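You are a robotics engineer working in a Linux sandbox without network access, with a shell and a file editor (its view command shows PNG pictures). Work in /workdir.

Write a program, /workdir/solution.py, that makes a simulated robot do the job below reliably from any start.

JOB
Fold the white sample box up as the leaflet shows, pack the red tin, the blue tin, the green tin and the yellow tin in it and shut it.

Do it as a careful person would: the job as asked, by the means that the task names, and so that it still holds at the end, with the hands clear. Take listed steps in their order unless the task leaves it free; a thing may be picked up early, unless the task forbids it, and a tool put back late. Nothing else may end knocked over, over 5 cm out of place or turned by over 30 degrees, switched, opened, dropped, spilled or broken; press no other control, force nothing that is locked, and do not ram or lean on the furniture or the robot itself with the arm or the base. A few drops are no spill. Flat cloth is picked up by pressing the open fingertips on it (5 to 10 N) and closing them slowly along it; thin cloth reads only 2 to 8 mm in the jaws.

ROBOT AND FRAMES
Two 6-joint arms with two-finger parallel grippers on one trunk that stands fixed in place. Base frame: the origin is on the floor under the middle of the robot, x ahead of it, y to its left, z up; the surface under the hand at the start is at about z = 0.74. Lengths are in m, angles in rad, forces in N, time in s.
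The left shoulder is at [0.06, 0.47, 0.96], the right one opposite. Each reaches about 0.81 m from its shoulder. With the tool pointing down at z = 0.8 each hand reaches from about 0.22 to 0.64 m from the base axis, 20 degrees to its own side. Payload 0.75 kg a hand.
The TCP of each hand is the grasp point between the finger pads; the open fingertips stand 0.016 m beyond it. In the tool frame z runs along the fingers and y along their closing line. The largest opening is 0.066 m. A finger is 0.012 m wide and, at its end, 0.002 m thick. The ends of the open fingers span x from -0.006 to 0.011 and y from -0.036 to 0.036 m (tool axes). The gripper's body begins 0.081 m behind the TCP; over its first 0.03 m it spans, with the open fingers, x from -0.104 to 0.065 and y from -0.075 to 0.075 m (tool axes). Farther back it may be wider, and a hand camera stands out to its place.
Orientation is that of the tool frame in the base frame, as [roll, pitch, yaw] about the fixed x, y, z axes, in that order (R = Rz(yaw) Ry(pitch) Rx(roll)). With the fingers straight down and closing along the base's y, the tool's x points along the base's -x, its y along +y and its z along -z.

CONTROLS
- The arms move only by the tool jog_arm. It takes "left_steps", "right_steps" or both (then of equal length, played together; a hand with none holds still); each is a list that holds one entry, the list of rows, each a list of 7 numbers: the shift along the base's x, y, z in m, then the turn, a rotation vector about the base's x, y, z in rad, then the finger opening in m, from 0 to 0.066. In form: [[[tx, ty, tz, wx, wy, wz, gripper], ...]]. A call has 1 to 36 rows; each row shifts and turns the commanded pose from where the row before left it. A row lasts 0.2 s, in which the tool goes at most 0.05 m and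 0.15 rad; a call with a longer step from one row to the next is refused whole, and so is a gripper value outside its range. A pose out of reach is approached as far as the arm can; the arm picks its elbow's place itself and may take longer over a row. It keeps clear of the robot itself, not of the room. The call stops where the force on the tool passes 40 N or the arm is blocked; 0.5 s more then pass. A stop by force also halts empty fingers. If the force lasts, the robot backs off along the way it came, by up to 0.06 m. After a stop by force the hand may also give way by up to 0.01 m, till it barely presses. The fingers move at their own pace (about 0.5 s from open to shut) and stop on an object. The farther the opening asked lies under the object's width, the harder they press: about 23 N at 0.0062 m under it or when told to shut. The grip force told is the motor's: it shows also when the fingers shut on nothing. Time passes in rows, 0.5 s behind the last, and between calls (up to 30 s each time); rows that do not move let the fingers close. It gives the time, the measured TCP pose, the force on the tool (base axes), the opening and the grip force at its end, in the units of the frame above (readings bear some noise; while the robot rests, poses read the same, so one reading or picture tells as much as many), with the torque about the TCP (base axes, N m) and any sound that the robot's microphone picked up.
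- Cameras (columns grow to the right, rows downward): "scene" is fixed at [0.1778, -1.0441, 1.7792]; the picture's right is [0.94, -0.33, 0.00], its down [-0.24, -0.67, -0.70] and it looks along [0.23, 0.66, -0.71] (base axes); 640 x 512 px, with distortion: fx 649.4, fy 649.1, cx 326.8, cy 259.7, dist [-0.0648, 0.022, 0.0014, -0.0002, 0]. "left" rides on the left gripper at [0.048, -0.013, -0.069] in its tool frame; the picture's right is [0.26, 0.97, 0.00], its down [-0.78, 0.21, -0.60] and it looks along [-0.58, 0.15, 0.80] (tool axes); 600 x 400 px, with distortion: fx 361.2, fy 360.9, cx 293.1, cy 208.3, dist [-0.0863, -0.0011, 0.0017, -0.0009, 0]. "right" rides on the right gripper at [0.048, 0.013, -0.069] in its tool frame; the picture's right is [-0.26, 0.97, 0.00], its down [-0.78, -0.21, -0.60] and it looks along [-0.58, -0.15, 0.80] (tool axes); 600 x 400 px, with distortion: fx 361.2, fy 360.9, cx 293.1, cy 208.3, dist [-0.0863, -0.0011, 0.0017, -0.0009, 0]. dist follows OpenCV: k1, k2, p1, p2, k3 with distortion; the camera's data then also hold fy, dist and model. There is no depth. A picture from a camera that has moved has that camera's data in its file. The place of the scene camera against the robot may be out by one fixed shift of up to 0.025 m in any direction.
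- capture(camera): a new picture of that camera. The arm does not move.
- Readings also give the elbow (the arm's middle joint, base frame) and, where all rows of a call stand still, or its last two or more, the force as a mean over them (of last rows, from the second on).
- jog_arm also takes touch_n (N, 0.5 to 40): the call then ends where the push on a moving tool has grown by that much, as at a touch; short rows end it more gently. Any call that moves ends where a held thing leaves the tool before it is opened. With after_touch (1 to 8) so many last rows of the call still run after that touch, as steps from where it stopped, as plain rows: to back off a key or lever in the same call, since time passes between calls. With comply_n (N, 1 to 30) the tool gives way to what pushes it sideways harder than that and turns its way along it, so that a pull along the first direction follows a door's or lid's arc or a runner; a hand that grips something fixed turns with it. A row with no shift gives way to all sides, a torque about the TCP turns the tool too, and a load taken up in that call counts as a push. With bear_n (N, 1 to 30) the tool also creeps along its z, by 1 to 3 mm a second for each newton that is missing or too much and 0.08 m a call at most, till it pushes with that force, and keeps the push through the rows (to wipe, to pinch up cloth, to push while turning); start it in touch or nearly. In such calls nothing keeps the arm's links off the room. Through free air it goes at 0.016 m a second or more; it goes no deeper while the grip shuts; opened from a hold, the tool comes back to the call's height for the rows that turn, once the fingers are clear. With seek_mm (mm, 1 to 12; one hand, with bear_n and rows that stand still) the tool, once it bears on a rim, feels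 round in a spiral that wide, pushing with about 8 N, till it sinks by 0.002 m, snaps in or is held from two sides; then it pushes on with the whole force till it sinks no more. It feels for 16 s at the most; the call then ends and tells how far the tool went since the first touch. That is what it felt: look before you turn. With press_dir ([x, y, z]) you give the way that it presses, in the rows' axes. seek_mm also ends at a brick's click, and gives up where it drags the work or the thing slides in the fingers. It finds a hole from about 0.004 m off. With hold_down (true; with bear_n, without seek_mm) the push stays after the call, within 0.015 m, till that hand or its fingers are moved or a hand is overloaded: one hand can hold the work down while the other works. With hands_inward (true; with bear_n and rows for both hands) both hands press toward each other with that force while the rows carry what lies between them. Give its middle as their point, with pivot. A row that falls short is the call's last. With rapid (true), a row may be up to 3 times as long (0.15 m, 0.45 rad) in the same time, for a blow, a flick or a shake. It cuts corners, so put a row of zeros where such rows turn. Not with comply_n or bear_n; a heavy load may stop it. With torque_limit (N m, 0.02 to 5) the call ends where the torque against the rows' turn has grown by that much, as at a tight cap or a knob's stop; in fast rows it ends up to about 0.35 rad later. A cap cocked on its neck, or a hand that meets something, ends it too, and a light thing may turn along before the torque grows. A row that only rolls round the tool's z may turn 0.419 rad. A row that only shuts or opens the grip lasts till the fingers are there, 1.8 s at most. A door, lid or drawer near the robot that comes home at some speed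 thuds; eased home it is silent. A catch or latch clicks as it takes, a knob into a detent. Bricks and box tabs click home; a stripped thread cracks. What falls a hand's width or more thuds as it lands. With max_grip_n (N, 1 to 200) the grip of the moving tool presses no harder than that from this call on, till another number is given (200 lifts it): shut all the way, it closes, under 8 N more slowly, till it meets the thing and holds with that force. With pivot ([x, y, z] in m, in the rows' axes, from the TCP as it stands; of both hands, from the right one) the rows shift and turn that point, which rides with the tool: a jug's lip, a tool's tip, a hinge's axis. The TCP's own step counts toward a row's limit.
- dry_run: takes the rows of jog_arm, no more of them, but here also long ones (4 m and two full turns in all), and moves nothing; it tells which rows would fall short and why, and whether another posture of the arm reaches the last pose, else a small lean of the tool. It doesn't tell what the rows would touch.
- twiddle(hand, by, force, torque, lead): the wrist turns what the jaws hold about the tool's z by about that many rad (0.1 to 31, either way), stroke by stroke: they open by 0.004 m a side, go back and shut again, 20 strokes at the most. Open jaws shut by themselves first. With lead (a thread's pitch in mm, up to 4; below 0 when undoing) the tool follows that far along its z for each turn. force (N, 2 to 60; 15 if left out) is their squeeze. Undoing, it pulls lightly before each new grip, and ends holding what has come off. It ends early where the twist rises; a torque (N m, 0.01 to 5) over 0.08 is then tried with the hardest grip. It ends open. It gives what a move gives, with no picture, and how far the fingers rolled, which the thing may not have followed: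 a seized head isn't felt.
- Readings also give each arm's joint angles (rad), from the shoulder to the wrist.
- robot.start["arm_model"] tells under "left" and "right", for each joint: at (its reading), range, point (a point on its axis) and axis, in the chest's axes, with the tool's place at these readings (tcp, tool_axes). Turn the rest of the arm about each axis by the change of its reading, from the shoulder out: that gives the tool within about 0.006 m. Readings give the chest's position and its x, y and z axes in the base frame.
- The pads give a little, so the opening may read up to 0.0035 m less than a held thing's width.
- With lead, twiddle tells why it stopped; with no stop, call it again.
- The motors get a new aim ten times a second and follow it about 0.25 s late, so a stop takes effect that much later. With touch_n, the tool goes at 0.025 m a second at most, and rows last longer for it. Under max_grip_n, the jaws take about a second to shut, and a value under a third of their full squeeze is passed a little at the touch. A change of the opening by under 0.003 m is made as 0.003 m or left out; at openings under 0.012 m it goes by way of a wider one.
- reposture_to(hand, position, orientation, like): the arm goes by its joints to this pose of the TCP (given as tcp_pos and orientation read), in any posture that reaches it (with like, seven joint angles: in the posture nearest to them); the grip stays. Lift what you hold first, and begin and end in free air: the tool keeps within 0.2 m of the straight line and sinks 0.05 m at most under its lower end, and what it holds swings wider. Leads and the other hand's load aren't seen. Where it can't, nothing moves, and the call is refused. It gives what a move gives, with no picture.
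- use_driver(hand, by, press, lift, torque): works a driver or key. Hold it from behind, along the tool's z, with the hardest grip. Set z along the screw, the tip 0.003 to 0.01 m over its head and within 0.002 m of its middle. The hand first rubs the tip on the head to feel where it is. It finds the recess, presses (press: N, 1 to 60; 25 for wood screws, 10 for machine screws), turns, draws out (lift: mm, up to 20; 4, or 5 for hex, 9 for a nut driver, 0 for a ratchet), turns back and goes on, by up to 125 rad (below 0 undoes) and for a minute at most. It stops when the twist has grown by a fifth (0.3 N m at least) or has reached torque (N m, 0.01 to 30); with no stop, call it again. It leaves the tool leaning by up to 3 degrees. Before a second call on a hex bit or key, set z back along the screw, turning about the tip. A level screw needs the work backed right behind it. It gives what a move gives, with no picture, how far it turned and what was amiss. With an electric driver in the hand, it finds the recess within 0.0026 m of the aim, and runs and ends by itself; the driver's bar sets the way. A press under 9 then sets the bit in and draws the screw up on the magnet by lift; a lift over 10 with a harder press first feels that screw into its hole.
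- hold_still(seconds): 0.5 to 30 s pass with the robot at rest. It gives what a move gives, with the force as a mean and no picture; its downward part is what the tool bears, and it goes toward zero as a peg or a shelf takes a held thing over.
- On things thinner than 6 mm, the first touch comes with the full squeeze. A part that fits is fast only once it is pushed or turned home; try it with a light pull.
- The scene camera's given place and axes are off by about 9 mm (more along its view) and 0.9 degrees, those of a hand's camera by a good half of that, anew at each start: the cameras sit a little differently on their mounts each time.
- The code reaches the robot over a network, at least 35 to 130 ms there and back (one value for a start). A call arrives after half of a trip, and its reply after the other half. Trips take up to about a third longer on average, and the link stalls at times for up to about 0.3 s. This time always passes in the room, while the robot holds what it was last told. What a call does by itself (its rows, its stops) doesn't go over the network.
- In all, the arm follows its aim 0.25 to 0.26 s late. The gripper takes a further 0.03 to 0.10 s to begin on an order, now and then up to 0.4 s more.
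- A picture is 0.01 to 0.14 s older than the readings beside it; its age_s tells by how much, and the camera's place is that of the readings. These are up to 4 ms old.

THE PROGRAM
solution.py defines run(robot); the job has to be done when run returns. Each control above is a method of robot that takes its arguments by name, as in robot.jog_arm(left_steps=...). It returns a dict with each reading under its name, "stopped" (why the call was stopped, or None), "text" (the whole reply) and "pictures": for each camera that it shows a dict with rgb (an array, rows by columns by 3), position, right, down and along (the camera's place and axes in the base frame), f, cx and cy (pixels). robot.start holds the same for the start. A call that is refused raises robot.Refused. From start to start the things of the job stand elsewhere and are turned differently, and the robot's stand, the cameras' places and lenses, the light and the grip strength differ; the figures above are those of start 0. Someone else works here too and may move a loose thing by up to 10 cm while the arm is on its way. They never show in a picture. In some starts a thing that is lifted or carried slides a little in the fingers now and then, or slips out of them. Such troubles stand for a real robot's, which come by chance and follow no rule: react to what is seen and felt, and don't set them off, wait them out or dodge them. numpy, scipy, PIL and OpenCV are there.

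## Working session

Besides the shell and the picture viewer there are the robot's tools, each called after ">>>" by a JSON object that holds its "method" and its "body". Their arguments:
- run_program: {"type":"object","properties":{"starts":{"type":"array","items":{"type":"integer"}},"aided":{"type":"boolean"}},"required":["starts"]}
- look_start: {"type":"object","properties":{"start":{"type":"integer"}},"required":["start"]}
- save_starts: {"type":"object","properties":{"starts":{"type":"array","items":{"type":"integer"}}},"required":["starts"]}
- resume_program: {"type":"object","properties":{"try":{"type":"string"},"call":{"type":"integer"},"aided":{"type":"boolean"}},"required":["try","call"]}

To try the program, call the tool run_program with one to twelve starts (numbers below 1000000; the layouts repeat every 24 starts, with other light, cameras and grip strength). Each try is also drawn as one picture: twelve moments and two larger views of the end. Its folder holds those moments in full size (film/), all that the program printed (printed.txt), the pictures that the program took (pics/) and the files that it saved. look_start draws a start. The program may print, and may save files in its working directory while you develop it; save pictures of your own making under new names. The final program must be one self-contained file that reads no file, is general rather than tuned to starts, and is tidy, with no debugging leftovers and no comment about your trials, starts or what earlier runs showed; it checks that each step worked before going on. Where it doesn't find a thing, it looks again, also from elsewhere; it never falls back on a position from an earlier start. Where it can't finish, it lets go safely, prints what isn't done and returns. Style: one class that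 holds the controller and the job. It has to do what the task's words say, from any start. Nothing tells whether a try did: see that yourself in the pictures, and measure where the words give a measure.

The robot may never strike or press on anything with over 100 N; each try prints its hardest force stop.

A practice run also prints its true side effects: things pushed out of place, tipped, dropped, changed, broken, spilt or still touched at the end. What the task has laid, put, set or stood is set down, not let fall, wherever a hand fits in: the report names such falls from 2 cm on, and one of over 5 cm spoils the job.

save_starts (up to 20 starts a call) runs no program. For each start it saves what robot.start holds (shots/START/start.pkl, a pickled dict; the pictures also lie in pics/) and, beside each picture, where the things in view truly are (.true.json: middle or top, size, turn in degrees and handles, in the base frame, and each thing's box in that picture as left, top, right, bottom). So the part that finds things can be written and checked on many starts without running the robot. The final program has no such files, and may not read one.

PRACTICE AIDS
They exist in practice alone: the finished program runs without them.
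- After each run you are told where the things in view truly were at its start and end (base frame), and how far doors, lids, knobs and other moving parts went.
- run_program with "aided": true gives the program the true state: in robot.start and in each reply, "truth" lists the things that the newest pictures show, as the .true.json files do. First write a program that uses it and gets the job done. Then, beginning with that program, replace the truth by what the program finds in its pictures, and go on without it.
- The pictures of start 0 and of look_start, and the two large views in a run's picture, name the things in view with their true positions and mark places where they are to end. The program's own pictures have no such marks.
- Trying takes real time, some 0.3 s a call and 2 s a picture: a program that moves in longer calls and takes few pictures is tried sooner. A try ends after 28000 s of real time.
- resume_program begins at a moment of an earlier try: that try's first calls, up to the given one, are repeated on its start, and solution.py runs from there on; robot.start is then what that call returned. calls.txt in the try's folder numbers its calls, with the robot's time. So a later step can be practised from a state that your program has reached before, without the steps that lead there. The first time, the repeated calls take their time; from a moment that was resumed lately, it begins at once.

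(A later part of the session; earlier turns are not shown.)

```bash
cd /workdir; cat dev/core.py
```

```text
"""Folds the white sample box, packs the four tins in it and shuts it."""
import contextlib
import functools
import itertools
import re

import cv2
import numpy as np
from scipy.optimize import least_squares
from scipy.spatial.transform import Rotation

HANDS = ("left", "right")
OTHER = {"left": "right", "right": "left"}
SIDE = {"left": 1, "right": -1}
X, Y, Z = np.eye(3)
TABLE = 0.74
OPEN = 0.066
ROW = 0.2
HOLD = 15  # N with which a hand holds the box down
BENCH = (0.392, -0.005)  # where both hands reach every part of the box

# The arm: links, joint ranges, the hand camera's mount and the middle of the fingertips (tool axes).
SHOULDER = {hand: np.array([0.06, 0.47 * SIDE[hand], 0.96]) for hand in HANDS}
UPPER_ARM = np.array([0.05955, 0.0, 0.3])
FOREARM = 0.3
WRIST_TO_TCP = 0.19974
JOINT_LOW = np.array([-3.0, -1.7, 0.27, -2.9, 0.25, -3.0])
JOINT_HIGH = np.array([3.0, 1.21, 3.0, 2.9, 2.17, 3.0])
SOFTNESS = np.array([0.37, 0.31, 0.16, 0.7, 0.7, 0.5])  # degrees per N m
CAMERA_PLACE = {hand: np.array([0.0477, -0.0126 * SIDE[hand], -0.0692]) for hand in HANDS}
CAMERA_TURN = {"left": np.radians([-31.15, -23.98, 72.48]), "right": np.radians([-25.67, -33.36, 100.85])}
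TIP = np.array([0.004, 0.0, 0.0151])
CORNER = 0.0047
# The hand's body as blocks (middle, half size) from the fingertips: rail, camera bar and wrist.
BODY = np.array([[[-0.002, 0, -0.105], [0.018, 0.072, 0.017]],
                 [[-0.025, 0, -0.122], [0.087, 0.024, 0.03]],
                 [[-0.004, 0, -0.185], [0.033, 0.036, 0.065]]])
# Spread of an arm's unknowns: joint zeros, its foot's shift and lean, its camera's shift and turn.
ARM_SPREAD = np.r_[[0.03] * 6, [0.005] * 3, [0.004] * 2, [0.006] * 3, [0.008] * 3]

# The blank in mm, as it lies flat: x runs to its right side, y to the lid. Each panel has a parent,
# a point on its crease, the crease's axis and the right half (or right one of a pair) of its outline.
CARD = 0.003
BLANK = (
    ("floor", None, (0, 0), (1, 0), [(91.5, -81.5), (91.5, 81.5)]),
    ("side*", "floor", (91.5, 0), (0, -1), [(91.5, -78.3), (130.8, -78.3), (130.8, 78.3), (91.5, 78.3)]),
    ("front ear*", "side*", (0, -78.3), (-1, 0),
     [(94.7, -127.5), (118.6, -127.5), (128.9, -108.5), (128.9, -78.3), (94.7, -78.3)]),
    ("back ear*", "side*", (0, 78.3), (1, 0), [(94.5, 78.3), (128.5, 78.3), (128.5, 104), (118.4, 124), (94.5, 124)]),
    ("front", "floor", (0, -81.5), (-1, 0), [(91.5, -120.5), (91.5, -81.5)]),
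    ("rim", "front", (0, -120.5), (-1, 0), [(87.3, -127.5), (87.3, -120.5)]),
    ("inner", "rim", (0, -127.5), (-1, 0), [(85, -163), (87.3, -127.5)]),
    ("back", "floor", (0, 81.5), (1, 0), [(91.5, 81.5), (91.5, 120.5)]),
    ("lid", "back", (0, 120.5), (1, 0), [(87.2, 120.5), (87.2, 271), (80, 274)]),
    ("wing*", "lid", (87.2, 0), (0, -1),
     [(87.2, 126), (94.5, 128.2), (101.5, 134), (109, 144), (117.3, 160), (117.3, 253), (87.2, 265)]),
    ("flap", "lid", (0, 274), (1, 0), [(80, 274), (71, 300.5)]),
)
TAB = [(33, -163), (34, -166), (65, -166), (66, -163)]
SLOT = [(32, -72.5), (68, -72.5), (68, -76.5), (32, -76.5)]
FRONT = ("front", "rim", "inner")
LOCKED = {"front": 89, "rim": 82, "inner": 97} | {f"{name} {which}": 90 for name in ("side", "front ear") for which in HANDS}
# Creases that are searched for together in the pictures: least and greatest angle and step in degrees.
CREASE_SEARCHES = (*({f"side {which}": (-4, 130, 2)} for which in HANDS),
                   *({f"{end} ear {which}": (-80, 130, 2)} for end in ("front", "back") for which in HANDS),
                   {"front": (0, 96, 3), "rim": (2, 82, 20), "inner": (-10, 98, 4)},
                   {"back": (0, 93, 3), "lid": (-6, 102, 1.5)},
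                   *({name: (-20, 140, 2)} for name in ("wing left", "wing right", "flap")))

# Each tin's hue, the hue's reach, its least saturation and its place in the box in mm.
TINS = {"red": (0, 16, 0.42, (-40, 31)), "blue": (222, 22, 0.5, (40, 31)),
        "green": (138, 28, 0.35, (-40, -25)), "yellow": (45, 12, 0.6, (40, -25))}
ROUND = 0.8  # share of its circle that a tin fills when it shows whole
TIN_LID, TIN_GRIP, CARRY = TABLE + 0.018, TABLE + 0.0095, TABLE + 0.056


class Unfinished(Exception):
    """A step could not be done."""


class Stopped(Unfinished):
    """The robot stopped a move."""


class Hemmed(Unfinished):
    """A hand has no room for a move."""


class BoxPacker:
    """The controller and the job."""

    def __init__(self, robot):
        self.robot = robot
        self.reading = robot.start
        self.calibration = {hand: np.zeros(len(ARM_SPREAD)) for hand in HANDS}
        self.aim = {hand: self.joints(hand) for hand in HANDS}
        self.goal = {hand: self.joints(hand) for hand in HANDS}
        self.way = {hand: np.ones(6) for hand in HANDS}
        self.astray, self.touched = (), ()
        self.carrying, self.clicks = False, 0
        self.tins, self.bench = {}, np.array(BENCH)
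        self.grip = {hand: OPEN for hand in HANDS}
        self.force = {hand: np.zeros(3) for hand in HANDS}
        self.effort = dict.fromkeys(HANDS, 1.0)
        self.leaflet_foot = 0.6
        self.build_blank()
        self.box_place = np.array([0.0, 0.0, TABLE + CARD / 2])
        self.box_axes = np.eye(3)
        self.fold = np.zeros(len(self.names))

    # ------------------------------------------------------------------ kinematics

    @staticmethod
    def turn(vector):
        """Matrix of a rotation vector."""
        x, y, z = vector
        angle = np.sqrt(x * x + y * y + z * z) + 1e-12
        cross = np.array([[0, -z, y], [z, 0, -x], [-y, x, 0]]) / angle
        return np.eye(3) + np.sin(angle) * cross + (1 - np.cos(angle)) * cross @ cross

    @staticmethod
    def turn_vector(matrix):
        return Rotation.from_matrix(matrix).as_rotvec()

    @staticmethod
    def unit(vector):
        return np.asarray(vector, float) / (np.linalg.norm(vector, axis=-1, keepdims=True) + 1e-12)

    def pointing(self, azimuth, tilt, roll=0.0):
        """Tool axes with the fingers tilted from straight down toward an azimuth (degrees)."""
        azimuth, tilt, roll = np.radians([azimuth, tilt, roll])
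        return self.turn(Z * azimuth) @ self.turn(Y * (np.pi - tilt)) @ self.turn(Z * roll)

    def tool_axes(self, along, closing):
        """Tool axes with the fingers along one way and closing as nearly as can be along another."""
        across = self.unit(np.cross(closing, along))
        return np.column_stack([across, np.cross(self.unit(along), across), self.unit(along)])

    def links(self, hand, q):
        """Elbow, wrist, TCP, tool axes and joint axes for the joint angles q."""
        frames = [np.eye(3)]
        for axis, angle in zip((Z, Y, Y, Z, Y, Z), q):
            frames.append(frames[-1] @ self.turn(axis * angle))
        elbow = SHOULDER[hand] + frames[2] @ UPPER_ARM
        wrist = elbow + frames[3][:, 2] * FOREARM
        axes = np.array([frame[:, column] for frame, column in zip(frames, (2, 1, 1, 2, 1, 2))])
        return elbow, wrist, wrist + frames[6][:, 2] * WRIST_TO_TCP, frames[6], axes

    def solve(self, hand, tcp, axes):
        """Joint angles for a TCP pose; out of reach, the elbow's angle lies under its range."""
        wrist = tcp - WRIST_TO_TCP * axes[:, 2] - SHOULDER[hand]
        upper, crank = np.linalg.norm(UPPER_ARM), np.arctan2(UPPER_ARM[0], UPPER_ARM[2])
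        cosine = (wrist @ wrist - upper ** 2 - FOREARM ** 2) / (2 * upper * FOREARM)
        bend = np.arccos(np.clip(cosine, -1, 1))
        waist = np.arctan2(wrist[1], wrist[0])
        shoulder = (np.arctan2(np.hypot(*wrist[:2]), wrist[2]) - crank
                    - np.arctan2(FOREARM * np.sin(bend), upper + FOREARM * np.cos(bend)))
        rest = (self.turn(Z * waist) @ self.turn(Y * (shoulder + bend + crank))).T @ axes
        return np.array([waist, shoulder, bend + crank - max(cosine - 1, 0), np.arctan2(rest[1, 2], rest[0, 2]),
                         np.arccos(np.clip(rest[2, 2], -1, 1)), np.arctan2(rest[2, 1], -rest[2, 0])])

    def joints(self, hand):
        """Joint angles as read; the TCP reading tells them more finely than the encoders do."""
        axes = Rotation.from_euler("xyz", self.reading[hand + "_orientation"]).as_matrix()
        return self.solve(hand, np.array(self.reading[hand + "_tcp_pos"]), axes)

    def tip(self, hand, q=None, calibration=None):
        """True place and axes of the fingertips for read joint angles."""
        c = self.calibration[hand] if calibration is None else calibration
        _, _, tcp, axes, _ = self.links(hand, (self.joints(hand) if q is None else q) + c[:6])
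        lean = self.turn([c[9], c[10], 0])
        return SHOULDER[hand] + c[6:9] + lean @ (tcp + axes @ TIP - SHOULDER[hand]), lean @ axes

    def joints_for(self, hand, place, axes):
        """The joint readings at which the fingertips truly have this pose."""
        c = self.calibration[hand]
        back = self.turn([c[9], c[10], 0]).T
        tcp = SHOULDER[hand] + back @ (place - axes @ TIP - SHOULDER[hand] - c[6:9])
        return self.solve(hand, tcp, back @ axes) - c[:6]

    def camera(self, hand, q=None, calibration=None):
        """True place and axes (right, down, along) of a hand's camera."""
        c = self.calibration[hand] if calibration is None else calibration
        place, axes = self.tip(hand, q, c)
        return (place + axes @ (CAMERA_PLACE[hand] + c[11:14] - TIP),
                axes @ self.turn(c[14:17]) @ self.turn(CAMERA_TURN[hand]))

    @staticmethod
    def joint_room(q):
        """How far the joints are from the ends of their ranges; negative beyond them."""
        return min(np.min(q - JOINT_LOW), np.min(JOINT_HIGH - q))

    # ------------------------------------------------------------------ motion

    def call(self, name, **arguments):
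        reply = getattr(self.robot, name)(**arguments)
        if "left_tcp_pos" in reply:
            self.reading = reply
        self.clicks += str(reply.get("heard")).count("click")
        return reply

    def lead(self, hand, q, way, force):
        """How far the joints' aims must lead them against weight and friction, and to bear on things."""
        elbow, wrist, tcp, axes, joint_axes = self.links(hand, q)
        shoulder = SHOULDER[hand]
        pivots = np.array([shoulder, shoulder, elbow, wrist, wrist, wrist])
        load = np.zeros(6)
        for mass, place, bearers in ((0.79, shoulder + 0.85 * (elbow - shoulder), 2),
                                     (0.73, elbow + 0.62 * (wrist - elbow), 3),
                                     (0.71, wrist + axes @ [-0.02, 0, 0.1], 6)):
            arm = place - pivots
            load[:bearers] += 9.81 * mass * (arm[:, 0] * joint_axes[:, 1] - arm[:, 1] * joint_axes[:, 0])[:bearers]
        sag = load * [0, 0.19, 0.09, 0.7, 0.7, 0.5]
        sag -= np.cross(joint_axes, tcp + axes @ TIP - pivots) @ force * SOFTNESS
        friction = np.abs(load) * [0, 0.10, 0, 0, 0, 0] + [0.17, 0.25, 0.4, 0.15, 0.25, 0.2]
        return np.radians(way * friction - sag)

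    def drive(self, tracks, rest=0, **options):
        """Plays tracks of (joint angles, opening, force), one row each, with sag and friction allowed for."""
        tracks = {hand: [(self.goal[hand], self.grip[hand], self.force[hand])] for hand in self.astray} | tracks
        count = max(len(track) for track in tracks.values()) + rest
        aims = [{} for _ in range(count)]
        for hand, track in tracks.items():
            extreme = self.goal[hand]
            for aim, (q, grip, force) in zip(aims, track + track[-1:] * count):
                change = (q - extreme) * self.way[hand]
                self.way[hand] = np.where(change < -0.0012, -self.way[hand], self.way[hand])
                extreme = np.where((change > 0) | (change < -0.0012), q, extreme)
                lead = self.lead(hand, q, self.way[hand], self.effort[hand] * force)
                aim[hand] = np.clip(q + lead, JOINT_LOW - 0.05, JOINT_HIGH + 0.005), grip
            self.goal[hand], self.grip[hand], self.force[hand] = track[-1]
        self.play(aims, options)

    def play(self, aims, options):
        """Sends the arms through their aims; goes on after a stop that only says that card left the fingers."""
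        self.astray = ()
        while aims:
            rows, sent, sources = {hand: [] for hand in aims[0]}, dict(self.aim), []
            for number, aim in enumerate(aims):
                for step in self.steps_to(aim, sent)[:36 - len(sources)]:
                    for hand, q in step.items():
                        rows[hand].append(self.row(hand, sent[hand], q) + [float(aim[hand][1])])
                    sent.update(step)
                    sources.append(number)
            reply = self.call("jog_arm", **{hand + "_steps": [rows[hand]] for hand in rows}, **options)
            if not reply["stopped"]:
                self.aim = sent
                whole = all(np.allclose(sent[hand], q) for hand, (q, _) in aims[sources[-1]].items())
                aims = aims[sources[-1] + whole:]
                continue
            before = dict(self.aim)
            for hand in HANDS:
                self.take_over(hand)
            row = re.search(r"in row (\d+)", reply["text"])
            if self.carrying or "held thing" not in reply["stopped"] or not row:
                self.astray = HANDS
                for hand in rows:
                    spared = f"({OTHER[hand]} hand)" in reply["stopped"]
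                    self.effort[hand] *= 1 if spared else 0.85
                    if spared and self.force[hand][2] == -HOLD:
                        self.force[hand] = -HOLD * Z
                    else:
                        self.goal[hand], self.force[hand] = self.joints(hand), 0 * Z
                raise Stopped(reply["stopped"])
            aims = [{hand: (before[hand], self.grip[hand]) for hand in HANDS} | aim
                    for aim in aims[sources[int(row.group(1)) - 1]:]]

    def take_over(self, hand):
        """Sets the arm's aim so that it stays where it stands, and the aim is known."""
        q = np.clip(self.joints(hand), JOINT_LOW, JOINT_HIGH)
        self.aim[hand] = q + self.lead(hand, q, 0, 0 * Z)
        _, _, tcp, axes, _ = self.links(hand, self.aim[hand])
        try:
            self.call("reposture_to", hand=hand, position=tcp.tolist(), like=self.reading[hand + "_joint angles"],
                      orientation=Rotation.from_matrix(axes).as_euler("xyz").tolist())
        except self.robot.Refused:
            self.aim[hand] = q

    def steps_to(self, aim, start):
        """The way to an aim in as few equal steps as the rows' limits allow."""
        for parts in itertools.count(1):
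            steps = [{hand: start[hand] + (q - start[hand]) * k / parts for hand, (q, _) in aim.items()}
                     for k in range(parts + 1)]
            rows = [self.row(hand, a[hand], b[hand]) for a, b in zip(steps, steps[1:]) for hand in aim]
            if np.all(np.linalg.norm(np.reshape(rows, (-1, 2, 3)), axis=2) < [0.049, 0.148]):
                return steps[1:]

    def row(self, hand, start, end):
        (here, here_axes), (there, there_axes) = (self.links(hand, q)[2:4] for q in (start, end))
        return [*map(float, there - here), *map(float, self.turn_vector(there_axes @ here_axes.T))]

    def line(self, hand, poses, step):
        """Track along straight lines through poses of (place, axes[, opening[, force]])."""
        last, track = (*self.tip(hand, self.goal[hand]), self.grip[hand], self.force[hand]), []
        for pose in poses:
            pose = tuple(pose) + last[len(pose):]
            shift, twist, push = pose[0] - last[0], self.turn_vector(pose[1] @ last[1].T), pose[3] - last[3]
            count = int(np.max(np.linalg.norm([shift, twist, push], axis=1) / [step, min(20 * step, 0.13), 6])) + 1
            for share in np.arange(1, count + 1) / count:
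                q = self.joints_for(hand, last[0] + share * shift, self.turn(share * twist) @ last[1])
                track.append((q, pose[2], last[3] + share * push))
            last = pose
        return track

    def move(self, hand, *poses, step=0.006, **options):
        """Moves the fingertips in straight lines; step is the way per row."""
        self.drive({hand: self.line(hand, poses, step)}, **options)

    def press(self, hand, force):
        """Changes the force with which a hand bears on what it touches."""
        self.move(hand, (*self.tip(hand, self.goal[hand]), self.grip[hand], force))

    def swing(self, hand, stations, grip):
        """Track through joint-angle stations in free air, slowing toward the end."""
        q, track = self.goal[hand], []
        for station in stations:
            way = np.linalg.norm(self.tip(hand, station)[0] - self.tip(hand, q)[0])
            count = int(max(way / 0.035, np.abs(station - q).max() / 0.125)) + 1
            track += [(q + (station - q) * k / count, grip, 0 * Z) for k in range(1, count + 1)]
            q = station
        before = track[-2][0] if len(track) > 1 else self.goal[hand]
        return track[:-1] + [(before + (q - before) * share, grip, 0 * Z) for share in (0.6, 0.9, 1.0)]
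```

```bash
cd /workdir; cat dev/fold.py
```

```text
    # ------------------------------------------------------------------ handling the box

    @staticmethod
    def finger_at(point, axes, toward, opening=OPEN):
        """The pose that has one fingertip at a point and the other one toward a direction from it."""
        return point + axes[:, 1] * np.sign(axes[:, 1] @ toward) * opening / 2, axes, opening

    def corner_at(self, point, axes, toward, opening=OPEN):
        """The pose that has the lower corner of one fingertip at a point."""
        return self.finger_at(point + CORNER * axes[:, 0] * np.sign(axes[2, 0]), axes, toward, opening)

    @staticmethod
    def shifted(pose, shift):
        return pose[0] + shift, *pose[1:3], 0 * Z

    @staticmethod
    def dwell(pose, seconds):
        return [pose] * round(seconds / ROW)

    def work(self, hand, poses, step=0.006, **options):
        """Moves one hand while the other one, if it holds the box down, bears against its pushes."""
        holder = OTHER[hand]
        tracks = {hand: self.line(hand, poses, step)}
        if self.force[holder][2] == -HOLD:
            tracks[holder] = [(self.goal[holder], self.grip[holder], -HOLD * Z - force * [0.7, 0.7, 0])
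                              for _, _, force in tracks[hand]]
        self.drive(tracks, **options)

    def perform(self, hand, wishes, path, step=0.006, moving=None):
        """Goes to the start of path(axes) and along it, with the first wished axes that suit; returns them."""
        axes = self.choose(hand, wishes, path, moving)
        poses = path(axes)
        self.travel(hand, *poses[0][:3])
        self.work(hand, poses[1:], step)
        return axes

    def lift_off(self, hand, height=0.05):
        place, axes = self.tip(hand, self.goal[hand])
        self.move(hand, (place, axes, self.grip[hand], 0 * Z), (place + 0.006 * Z, axes), (place + height * Z, axes),
                  step=0.012)

    def back_off(self, first):
        """After a stop, lets go of the card and draws the hands back along their fingers, but for one that holds."""
        for hand in (first, OTHER[first]):
            place, axes = self.tip(hand)
            near = self.free_gap(hand, self.joints(hand), self.grip[hand], self.card_points()) < 0.02
            if near and not self.force[hand].any():
                opening = min(self.reading[hand + "_grip_width"] + 0.012 * (hand == first), OPEN)
                with contextlib.suppress(Stopped):
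                    self.move(hand, *self.dwell((place, axes, max(opening, 0), 0 * Z), 0.6),
                              (place - 0.04 * axes[:, 2] + 0.01 * Z, axes))

    def dragging(self, places, axes):
        """Poses that come down on the card with the shut fingers, drag it through some places and rise again."""
        pulls = 3.5 * self.unit(np.gradient(places, axis=0))
        first, last = (places[0], axes, 0, -7 * Z), (places[-1], axes, 0, -7 * Z)
        return [self.shifted(first, 0.06 * Z), self.shifted(first, 0.006 * Z), self.shifted(first, 0),
                *self.dwell(first, 0.6), *((place, axes, 0, pull - 7 * Z) for place, pull in zip(places, pulls)),
                *self.dwell(last, 0.6), self.shifted(last, 0), self.shifted(last, 0.06 * Z)]

    def reaching(self, hand, place, tilt):
        """Tool axes that lean away from a hand's shoulder toward a place, the best first."""
        x, y, _ = place - SHOULDER[hand]
        return self.around(np.degrees(np.arctan2(y, x) - self.box_yaw()), tilt, (30, 20))

    def slide_blank(self):
        """Drags the blank under the fingertips, by both its ends, to its working place."""
        middle, yaw = self.at(0, 0, 2), self.box_yaw()
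        shift = np.r_[self.bench - middle[:2], 0]
        shares = np.linspace(0, 1, int((np.linalg.norm(shift) + 0.25 * abs(yaw)) / 0.005) + 4)
        corners = [self.on("inner", (x, -166, -1.5)) for x in (-85, 85)]
        flat = all(z < TABLE + 0.009 and y > self.bench[1] - 0.2 for _, y, z in corners)
        tracks = {}
        self.park("left")
        for hand, y in (("right", -142 if flat else -20), ("left", 260)):
            places = [middle + shift * [share, min(1.5 * share, 1), 0]
                      + self.turn(-Z * yaw * share) @ (self.at(0, y, 2) - middle) for share in shares]
            path = functools.partial(self.dragging, np.array(places))
            poses = path(self.choose(hand, self.reaching(hand, np.mean(places, axis=0), 25), path))
            self.travel(hand, *poses[0][:3])
            tracks[hand] = self.line(hand, poses[1:], 0.01)
        self.drive(tracks)

    def slide_tray(self):
        """Draws the box by its locked front wall to its working place."""
        place, back = self.at(0, -78, 24), self.turn(-Z * self.box_yaw())
        end = np.r_[self.bench, self.box_place[2]] + back @ (place - self.box_place)

        def path(axes):
            return [(place + 0.04 * Z, axes, 0.035), (place, axes, 0.035), *self.dwell((place, axes, 0.006), 1),
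                    *self.dwell((end, back @ axes, 0.006), 0.6), *self.dwell((end, back @ axes, 0.035), 1),
                    (end + 0.04 * Z, back @ axes, 0.035)]

        self.park("left")
        self.perform("right", self.around(0, 10, (0, 10)), path)

    def in_place(self, allowed):
        return np.abs(self.box_place[:2] - self.bench).max() < allowed and abs(self.box_yaw()) < 7 * allowed

    def place_box(self, hand, allowed=0.014):
        """Looks at the box, and slides it to its working place, square to the robot, if it is not there."""
        for more in (0, 0, 0.003, 0.006, 0.01, 0.015):
            self.park(OTHER[hand])
            self.look(hand)
            if self.in_place(allowed + more):
                return
            try:
                self.slide_tray() if self.front_rolled() else self.slide_blank()
                self.box_place, self.box_axes = np.r_[self.bench, TABLE + CARD / 2], np.eye(3)
            except Stopped:
                self.back_off("right")
        raise Unfinished("the box could not be slid to where both hands reach it")

    def holds(self, hand, x, y):
        miss = np.abs(self.tip(hand)[0] - self.at(x, y, 5))
        return self.force[hand].any() and np.all(miss < [0.015, 0.015, 0.008]) and abs(self.box_yaw()) < 0.18

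    def hold(self, hand, x, y):
        """Holds the box's floor down with the shut fingers."""
        if self.holds(hand, x, y):
            return
        if self.force[OTHER[hand]].any():
            self.clear()
        self.park(OTHER[hand])
        if self.force[hand].any():
            self.lift_off(hand, 0.07)
        self.place_box(hand)
        self.park(OTHER[hand])
        place = self.at(x, y, 2)
        self.perform(hand, self.around(-80 * SIDE[hand], 40),
                     lambda axes: [(place + height * Z, axes, 0) for height in (0.06, 0.006, 0.002, 0)], 0.01)
        self.press(hand, -HOLD * Z)

    def pull_cloth(self, hand, place):
        """Pinches the cloth beside the blank and pulls it away, the harder the longer it sticks."""
        def path(axes):
            pinch = [(place, axes, opening, -5 * Z) for opening in np.linspace(OPEN, 0, 8)]
            return [self.shifted(pinch[0], 0.07 * (X + Z)), self.shifted(pinch[0], 0.05 * Z),
                    self.shifted(pinch[0], 0.008 * Z), *self.dwell(pinch[0], 0.6), *pinch, *self.dwell(pinch[-1], 1),
                    self.shifted(pinch[-1], 0.006 * Z)]

        axes = self.perform(hand, self.around(-20 * SIDE[hand], 45, (20, 15)), path, 0.008)
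        for number, pull in enumerate(np.linspace(4, 16, 14)):
            x = self.tip(hand)[0][0]
            if x < place[0] + 0.06:
                aim = np.array([x + 0.01, place[1] + 0.008 * (-1) ** number, TABLE + 0.012])
                self.work(hand, self.dwell((aim, axes, 0, pull * (X + 0.25 * Z)), 0.6))
        here = self.tip(hand)[0]
        self.work(hand, [*self.dwell((here, axes, OPEN, 0 * Z), 1), (here + 0.07 * Z, axes)])

    def free_blank(self):
        """Pulls a cloth that lies on the blank's far edge, or under it, back to its own side of the table."""
        for _ in range(7):
            self.park("right")
            self.look("left")
            views = []
            for y, azimuth in ((150, -10), (50, -35), (-40, -50)):
                self.point_camera("left", self.at(130, y, 0), azimuth, 25, 0.3)
                views.append(self.snap("left"))
            cloth, apart = self.find_cloth(views)
            bare = cloth[apart > 0.016]
            if np.sum(apart < 0.012) < 3 or not len(bare):
                return
            nearest = np.argsort(np.linalg.norm(bare - cloth[apart.argmin()], axis=1))[:20]
            x, y, _ = self.in_box(bare[nearest].mean(0))
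            hand = "left" if y > -10 else "right"
            try:
                self.hold(OTHER[hand], -50, np.clip(y, -50, 50))
                self.look(hand)
                self.pull_cloth(hand, self.at(x, y, 2))
            except Stopped:
                self.back_off(hand)
            self.clear()

    def achieve(self, what, hand, spot, panels, plan, *arguments, tries=6):
        """With the box held down at a spot, looks at it and does to some panels what plan() names, till that is None.

        A move that has to be repeated is made with more force, and one that was stopped with less.
        """
        self.effort, last = dict.fromkeys(HANDS, 1.0), None
        for attempt in range(tries + 1):
            try:
                self.hold(OTHER[hand], *spot)
                self.look(hand, panels)
                action = plan()
                if action is None:
                    return
                if attempt < tries and self.holds(OTHER[hand], *spot):
                    self.effort[hand] *= 1.12 if action == last else 1
                    self.touched, last = panels, action
                    action(hand, *arguments)
            except Stopped:
                last = None
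                self.back_off(hand)
        raise Unfinished(what)

    # ------------------------------------------------------------------ sides and ears

    def side_wishes(self, hand, sign, tilt=30):
        lean = self.turn(self.box_axes[:, 1] * np.radians(6 * sign))
        return [lean @ axes for axes in self.around(-90 * SIDE[hand], tilt, (0, 10))]

    def pry_side(self, hand, name, sign):
        """Lifts a flat side by the grip of a fingertip's corner on its edge."""
        inward = -sign * self.box_axes[:, 0]

        def pose(axes, depth, angle, push=0, lift=0):
            point = self.on(name, (sign * (130.8 - depth), -58, -1.5), angle)
            return *self.corner_at(point, axes, inward), self.panel_axes(name, angle) @ [-sign * push, 0, lift]

        def path(axes):
            first, last = pose(axes, -6, 0), pose(axes, 0, 50)
            return [self.shifted(first, 0.02 * Z), *self.dwell(first, 0.6), pose(axes, -4, 0, 0, -3),
                    *(pose(axes, 1, *stage) for stage in ((0, 11, -4), (8, 11, 4), (20, 10, 5), (35, 10, 6), (50, 9, 7))),
                    *self.dwell(pose(axes, 1, 55, 7, 7), 1), last, self.shifted(last, 0.008 * Z - 0.025 * inward)]

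        self.perform(hand, self.side_wishes(hand, sign, 40), path, 0.003)
        self.expect({name: 22})

    def sweep_side(self, hand, name, sign):
        """Sweeps a side that is off the table past upright with the inside of a finger."""
        inward, now = -sign * self.box_axes[:, 0], self.angle(name)

        def pose(axes, angle, push=0):
            point = self.on(name, (sign * 130.8, -45, -1.5), angle) - 0.012 * Z
            if angle > 90:
                point = self.on(name, (sign * 118.8, -45, -1.5), angle)
            point[2] = max(point[2], TABLE + 0.001)
            return *self.finger_at(point, axes, inward), push * self.face(name, max(angle, 60))

        def path(axes):
            first = pose(axes, now)
            return [self.shifted(first, 0.03 * Z - 0.009 * inward),
                    *self.dwell(self.shifted(first, -0.009 * inward), 0.6), first,
                    *(pose(axes, angle, 5) for angle in np.linspace(now, 125, 10)), *self.dwell(pose(axes, 125, 5), 1),
                    pose(axes, 90), pose(axes, 50), self.shifted(pose(axes, 50), 0.035 * Z)]

        self.perform(hand, self.side_wishes(hand, sign), path, 0.005)
        self.expect({name: 65})

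    def crease_side(self, hand, name, sign):
        """Presses a side nearly flat onto the floor, so that it springs back to upright."""
        inward, now = -sign * self.box_axes[:, 0], self.angle(name)

        def pose(axes, angle, push=0, off=0):
            point = self.on(name, (sign * 121, -45, -1.5), angle) - off * inward
            return *self.corner_at(point, axes, inward, 0.02 + off), push * self.face(name, angle)

        def path(axes):
            first, last = pose(axes, now, 0, 0.012), pose(axes, 85, 0, 0.008)
            return [self.shifted(first, 0.03 * Z), first, pose(axes, max(now, 90), 2),
                    pose(axes, 120, 4), *(pose(axes, *stage) for stage in np.linspace((135, 5), (160, 12), 25)),
                    *self.dwell(pose(axes, 160, 12), 5), pose(axes, 135), pose(axes, 100), pose(axes, 85), last,
                    self.shifted(last, 0.03 * Z)]

        ears = name.replace("side", "front ear"), name.replace("side", "back ear")
        self.touched += ears
        self.perform(hand, self.side_wishes(hand, sign), path, 0.005)
        self.expect({name: 90} | dict.fromkeys(ears, -40))

    def lift_side(self, which):
        name = "side " + which
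        self.achieve(f"the {which} side does not come off the table", "right", (0, -35), (name,),
                     lambda: self.pry_side if self.angle(name) < 11 else None, name, -SIDE[which])

    def fold_side(self, which):
        name = "side " + which

        def plan():
            return self.sweep_side if self.angle(name) < 50 else self.crease_side if self.angle(name) < 84 else None

        self.achieve(f"the {which} side is not upright", "right", (0, -3), (name,), plan, name, -SIDE[which])

    def turn_ear(self, hand, name, side):
        """Pinches an ear from above and turns it well past square."""
        x, y = np.sign(self.outlines[self.names.index(name)].mean(0))
        first = max(self.angle(name), -10)

        def pose(axes, ear, wall, opening=0.001):
            return (self.on(name, (x * 119, y * 105, 0), {name: ear, side: wall}),
                    axes @ self.turn(-Z * np.radians(x * y * max(ear, -10))), opening)

        def path(axes):
            start, end = pose(axes, self.angle(name), self.angle(side), 0.04), pose(axes, 85, 90, 0.03)
            return [self.shifted(start, 0.03 * Z), *self.dwell(start, 0.4),
                    *self.dwell(pose(axes, first, self.angle(side)), 0.8),
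                    *(pose(axes, ear, 84) for ear in np.linspace(first, 148, 9)[1:]),
                    *self.dwell(pose(axes, 148, 84), 4), pose(axes, 125, 85), pose(axes, 105, 86), pose(axes, 85, 90),
                    *self.dwell(end, 0.8), self.shifted(end, 0.03 * Z)]

        away = self.unit((self.on(name, (x * 119, y * 78, 0)) - SHOULDER[hand]) * [1, 1, 0])
        self.perform(hand, [self.tool_axes(lean * away - Z, self.box_axes[:, 0]) for lean in (0, 0.05, 0.1, 0.15)], path)
        self.expect({name: 85})

    def fold_ear(self, end, which):
        name, side = f"{end} ear {which}", "side " + which
        hand, spot = ("right", (30, 62)) if end == "front" else ("left", (30, -58))
        self.achieve(f"the {which} {end} ear is not folded in", hand, spot, (name, side),
                     lambda: self.turn_ear if self.angle(name) < 74 else None, name, side, tries=4)

    # ------------------------------------------------------------------ the double front wall

    @staticmethod
    def front_at(angles):
        return dict(zip(FRONT, angles))

    def front_rolled(self):
        return self.angle("front") > 78 and sum(self.angle(name) for name in FRONT) > 150

    def pry_front(self, hand):
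        """Lifts the inner wall's edge off the table by the grip of a fingertip's corner."""
        inward = self.box_axes[:, 1]

        def pose(axes, depth, angle, push=0, lift=0):
            angles = self.front_at((0, 0.55 * angle, 0.45 * angle))
            return (*self.corner_at(self.on("inner", (0, depth - 163, -1.5), angles), axes, inward),
                    self.panel_axes("inner", angles) @ [0, push, lift])

        def path(axes):
            first, last = pose(axes, -6, 0), pose(axes, 1, 70)
            return [self.shifted(first, 0.03 * Z), *self.dwell(first, 0.6), pose(axes, -4, 0, 0, -3),
                    pose(axes, 1, 0, 10, -4), *(pose(axes, 1, angle, 10, 5) for angle in (8, 20, 35, 50)),
                    *self.dwell(pose(axes, 1, 70, 10, 5), 2.4), last, self.shifted(last, -0.025 * inward)]

        lean = self.turn(self.box_axes[:, 0] * np.radians(8))
        self.perform(hand, [lean @ axes for axes in self.around(0, 5, (0, 10))], path, 0.003)
        self.expect(self.front_at((2, 20, 8)))

    def raise_front(self, hand):
        """Gets a fingertip under the lifted edge and pushes the front wall up."""
        inward = self.box_axes[:, 1]
        under = self.on("inner", (0, -149.5, -1.5)) * [1, 1, 0] + (TABLE + 0.003) * Z

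        def pose(axes, angles, push=2.5):
            angles = self.front_at(angles)
            return (*self.finger_at(self.on("inner", (0, -147.5, -1.5), angles), axes, inward, 0.036),
                    push * self.face("inner", angles))

        def path(axes):
            first, last = self.finger_at(under, axes, inward, 0.036), pose(axes, (45, 15, 6), 0)
            return [self.shifted(first, 0.04 * Z - 0.02 * inward),
                    *self.dwell(self.shifted(first, -0.02 * inward), 0.6), first,
                    *(pose(axes, angles) for angles in ((20, 25, 10), (45, 30, 12), (70, 30, 12))),
                    *self.dwell(pose(axes, (88, 32, 12)), 3), pose(axes, (70, 20, 8), 0), last,
                    self.shifted(last, 0.05 * Z)]

        self.perform(hand, [self.box_axes @ self.pointing(90, 40, 90)], path, 0.005)
        self.expect(self.front_at((50, 26, 4)))

    def roll_front(self, hand):
        """Rolls the inner wall over the ears with one finger while the other one backs the front wall."""
        across, inward, _ = self.box_axes.T
        now = [self.angle(name) for name in FRONT]

        def between(axes, near, far):
            closing = self.unit(far - near)
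            return ((near + far) / 2, self.tool_axes(np.cross(closing, across), closing * (axes[:, 1] @ inward)),
                    np.linalg.norm(far - near))

        def behind(axes, angles, off=0):
            far = self.on("inner", (0, -152.5, -1.5 - off), self.front_at(angles))
            return between(axes, far - 0.04 * self.unit(inward + Z), far)

        def astride(axes, angles, height, off):
            total, angles = sum(angles), self.front_at(angles)
            push = self.unit(self.face("inner", angles) * [1, total < 180, 1])
            return (*between(axes, self.on("front", (0, -81.5 - height, -1.5 - off), angles),
                             self.on("inner", (0, -152.5, -1.5), angles)),
                    push * np.interp(total, [140, 180, 220, 260], [3, 5, 4, 0]))

        def path(axes):
            first = behind(axes, now if sum(now) < 110 else (now[0], 25, 5), 14)
            return [self.shifted(first, 0.03 * Z), first, behind(axes, (max(now[0], 55), 28, 5)),
                    behind(axes, (max(now[0], 72), 32, 6)),
                    *(astride(axes, angles, height, off) for *angles, height, off in (
                        (85, 42, 8, 30, 4), (86, 60, 10, 26, 3), (86, 78, 12, 22, 2), (86, 95, 14, 20, 2),
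                        (87, 97, 28, 18, 1), (88, 96, 42, 17, 1))),
                    *(self.over_front(axes, *stage) for stage in (
                        (15, 26, 4), (5.5, 26, 3), (5.5, 26, 3), (5.5, 26, 0), (6, 21, -1), (6, 21, -1),
                        (7, 17, -2), (7, 17, -2), (7, 13, -2), (7, 10, 0)))]

        return self.perform(hand, self.around(0, 0, (0, 0)), path, 0.004, "front")

    def over_front(self, axes, height, opening, push):
        """The pose with the fingers straight down on both sides of the front wall, the outer one against it."""
        return (self.at(0, opening / 2 - 83.5, height), self.tool_axes(self.box_axes @ [0, -0.04, -1], axes[:, 1]),
                opening / 1000, -push * Z)

    def lock_front(self, hand):
        """Squeezes the rolled wall together, then pushes it down with a light grip until its tabs click."""
        if not self.front_rolled():
            axes = self.roll_front(hand)
        else:
            axes = self.perform(hand, self.around(0, 0, (0, 0)), lambda axes: [
                self.shifted(self.over_front(axes, height, 50, 0), -0.006 * self.box_axes[:, 1]) for height in (60, 7)])
        place, axes = self.over_front(axes, 7, 10, 0)[:2]
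        self.work(hand, self.dwell((place, axes, 0, 0 * Z), 2.4))
        try:
            self.move(hand, (place, axes, 0, -4 * Z), rest=2, max_grip_n=5)
            for push in (8, 14):
                self.move(hand, (place - 0.004 * Z, axes, 0, -push * Z), rest=2)
        finally:
            self.move(hand, (place, axes, 0.03, 0 * Z), rest=3, max_grip_n=200)
        self.lift_off(hand)
        self.expect(LOCKED)

    def fold_front(self):
        def plan():
            if self.clicks > 1 and self.front_rolled():
                return None
            if self.angle("front") > 30:
                return self.lock_front
            return self.pry_front if self.on("inner", (0, -163, -1.5))[2] < TABLE + 0.009 else self.raise_front

        self.clicks = 0
        self.achieve("the front wall is not locked", "right", (0, 50), FRONT, plan, tries=9)
        self.expect(LOCKED)

    # ------------------------------------------------------------------ back wall, wings and flap

    @staticmethod
    def lid_at(back, lid, flap=None):
        return {"back": back, "lid": lid} | ({} if flap is None else {"flap": flap})

    def pry_lid(self, hand):
        """Lifts the flat lid by a fingertip on the edge of its flap."""
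        def pose(axes, depth, angle, push=0.0, lift=0):
            angles = self.lid_at(0, angle, 0)
            lean = self.turn(self.box_axes[:, 0] * np.radians(-np.interp(angle, [0, 12, 55, 85], [13, 30, 22, 5])))
            return (*self.finger_at(self.on("flap", (0, 300.5 - depth, -1.5), angles), lean @ axes, -Y),
                    self.panel_axes("lid", angles) @ [0, -push, lift])

        def lift(axes):
            return [self.shifted(pose(axes, -6, 0), 0.03 * Z), *self.dwell(pose(axes, -6, 0), 0.6),
                    pose(axes, -4, 0, 0, -3), pose(axes, 1, 0, 7, -4), pose(axes, 1, 2, 7, 1), pose(axes, 1, 6, 5, 1)]

        axes = self.perform(hand, self.around(0, 0, (0, 10)), lift, 0.003)
        self.work(hand, [*(pose(axes, 2, angle, 2, 1) for angle in (12, 25, 45, 65)),
                         *self.dwell(pose(axes, 2, 85, 2, 1), 3.6), pose(axes, 0, 85), pose(axes, -25, 80)], 0.008)
        self.expect(self.lid_at(0, 40))

    def pull_lid(self, hand):
        """Pinches the lid from its end and pulls the back wall off the table by it."""
        now = self.angle("back"), self.angle("lid")

        def pose(axes, back, lid, opening=0.0, pull=0, y=262):
            angles = self.lid_at(back, lid)
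            lid_axes = self.panel_axes("lid", angles)
            return (self.on("lid", (0, y, 0), angles), lid_axes @ self.panel_axes("lid").T @ axes, opening,
                    pull * lid_axes[:, 1])

        def path(axes):
            return [pose(axes, *now, OPEN, 0, 320), pose(axes, *now, OPEN), *self.dwell(pose(axes, *now), 0.8),
                    pose(axes, 5, 50, 0, 4), pose(axes, 25, 48, 0, 5), pose(axes, 45, 40, 0, 5),
                    *self.dwell(pose(axes, 65, 30, 0, 6), 3.6), pose(axes, 55, 25), pose(axes, 35, 27),
                    *self.dwell(pose(axes, 35, 27, 0.05), 0.8), pose(axes, 35, 27, 0.05, 0, 320)]

        self.perform(hand, [self.tool_axes(-self.panel_axes("lid")[:, 1], self.face("lid"))], path, 0.008, "back")
        self.expect(self.lid_at(30, 33))

    def push_back(self, hand):
        """Slides the shut fingers down behind the lid and pushes the back wall upright."""
        now = self.angle("back")
        axes = self.box_axes @ self.pointing(-90, 38, 180)

        def pose(name, y, back, lid, off=5, push=0):
            angles = self.lid_at(back, lid)
            return self.on(name, (0, y, -off), angles), axes, 0, push * self.face(name, angles)

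        self.travel(hand, *pose("lid", 325, now, self.angle("lid"), 40)[:3])
        self.work(hand, [pose("lid", 255, now, self.angle("lid"), 15), pose("lid", 220, now, 80 - now),
                         pose("lid", 140, now, 80 - now, 8), pose("back", 120, now, 0, 12),
                         pose("back", 114, now + 10, 0, 7, 3), pose("back", 112, 70, 0, 5, 4),
                         *self.dwell(pose("back", 110, 90, 0, 5, 6), 4.6), pose("back", 112, 70, 0),
                         (self.at(0, 170, 50), axes), (self.at(0, 260, 90), axes)], 0.008)
        self.expect(self.lid_at(45, 25))

    def fold_back(self):
        def plan():
            if self.angle("back") + self.angle("lid") < 20:
                return self.pry_lid
            return self.pull_lid if self.angle("back") < 18 else self.push_back if self.angle("back") < 38 else None

        self.achieve("the back wall is not folded up", "left", (0, 12), ("back", "lid", "flap"), plan, tries=8)

    def twist(self, hand, name, point, bent, rest, lean=0):
        """Pinches a wing or the flap from the lid's end and turns it to the angles bent, then back to those of rest."""
        start = {panel: self.angle(panel) for panel in bent}

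        def pose(axes, angles, opening=0.001):
            share = (angles[name] - start[name]) / (bent[name] - start[name])
            turn = self.panel_axes(name, angles) @ self.turn(Z * np.radians(lean) * share) @ self.panel_axes(name).T
            return self.on(name, point, angles), turn @ axes, opening

        def turning(axes, first, last, count):
            return [pose(axes, {panel: first[panel] + (last[panel] - first[panel]) * k / count for panel in first})
                    for k in range(1, count + 1)]

        def path(axes):
            first, last = pose(axes, start, 0.05), pose(axes, rest, 0.03)
            return [self.shifted(first, -0.035 * axes[:, 2]), *self.dwell(first, 0.4),
                    *self.dwell(pose(axes, start), 0.8), *turning(axes, start, bent, 9),
                    *self.dwell(pose(axes, bent), 3), *turning(axes, bent, rest, 4), *self.dwell(last, 0.8),
                    self.shifted(last, -0.045 * last[1][:, 2])]

        self.perform(hand, [self.tool_axes(-self.panel_axes(name)[:, 1], self.face(name))], path, 0.008, "back")
        self.expect(rest)

    def clip_wing(self, hand, name, sign):
        """Squeezes a half-folded wing flat onto the lid, so that it springs back to square."""
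        now, upright = self.angle(name), {"lid": 82 - self.angle("back")}

        def pose(axes, wing, inset, off=0, lid=upright):
            angles = lid | {name: wing}
            near = self.on("lid", (sign * (87.2 - inset), 240, -1.5 - off), angles)
            far = self.on(name, (sign * 109, 240, -1.5 - off), angles)
            down, closing = -self.panel_axes("lid", angles)[:, 1], self.unit(far - near)
            inward = sign * np.cross(down, closing)
            tool = self.tool_axes(down + 0.29 * inward, closing * axes[1, 1])
            return ((near + far) / 2 - CORNER * tool[:, 0] * np.sign(tool[:, 0] @ inward), tool,
                    np.linalg.norm(far - near))

        def path(axes):
            first, flat = pose(axes, now, 8, 12, {}), pose(axes, 175, 22)[:2]
            away = self.shifted(first, -0.03 * first[1][:, 2])
            return [away, first, pose(axes, now, 8, 0, {}), pose(axes, now, 8),
                    *(pose(axes, wing, np.interp(wing, [now, 150], [8, 22])) for wing in np.linspace(now, 165, 9)[1:]),
                    *self.dwell((*flat, 0), 4), *self.dwell((*flat, 0.02), 0.6),
                    *(pose(axes, wing, 18, 6) for wing in (140, 115, 90)), away]

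        self.perform(hand, self.around(0, 0, (0, 0)), path, 0.006, "back")
        self.expect({name: 95, "lid": 32})

    def twist_wing(self, hand, name, sign):
        self.twist(hand, name, (sign * 108, 244, 0), {name: 130}, {name: 74}, -20 * sign)

    def fold_wing(self, which):
        name = "wing " + which

        def plan():
            return self.twist_wing if self.angle(name) < 55 else self.clip_wing if self.angle(name) < 88 else None

        self.achieve(f"the lid's {which} wing is not folded", "left", (0, 12), ("back", "lid", name), plan,
                     name, -SIDE[which])

    def twist_flap(self, hand):
        self.twist(hand, "flap", (-58, 284, 0), self.lid_at(17, 0, 123), self.lid_at(32, 22, 66))

    def fold_flap(self):
        self.achieve("the lid's flap is not folded", "left", (0, 12), ("back", "lid", "flap"),
                     lambda: self.twist_flap if self.angle("flap") < 45 else None)
```

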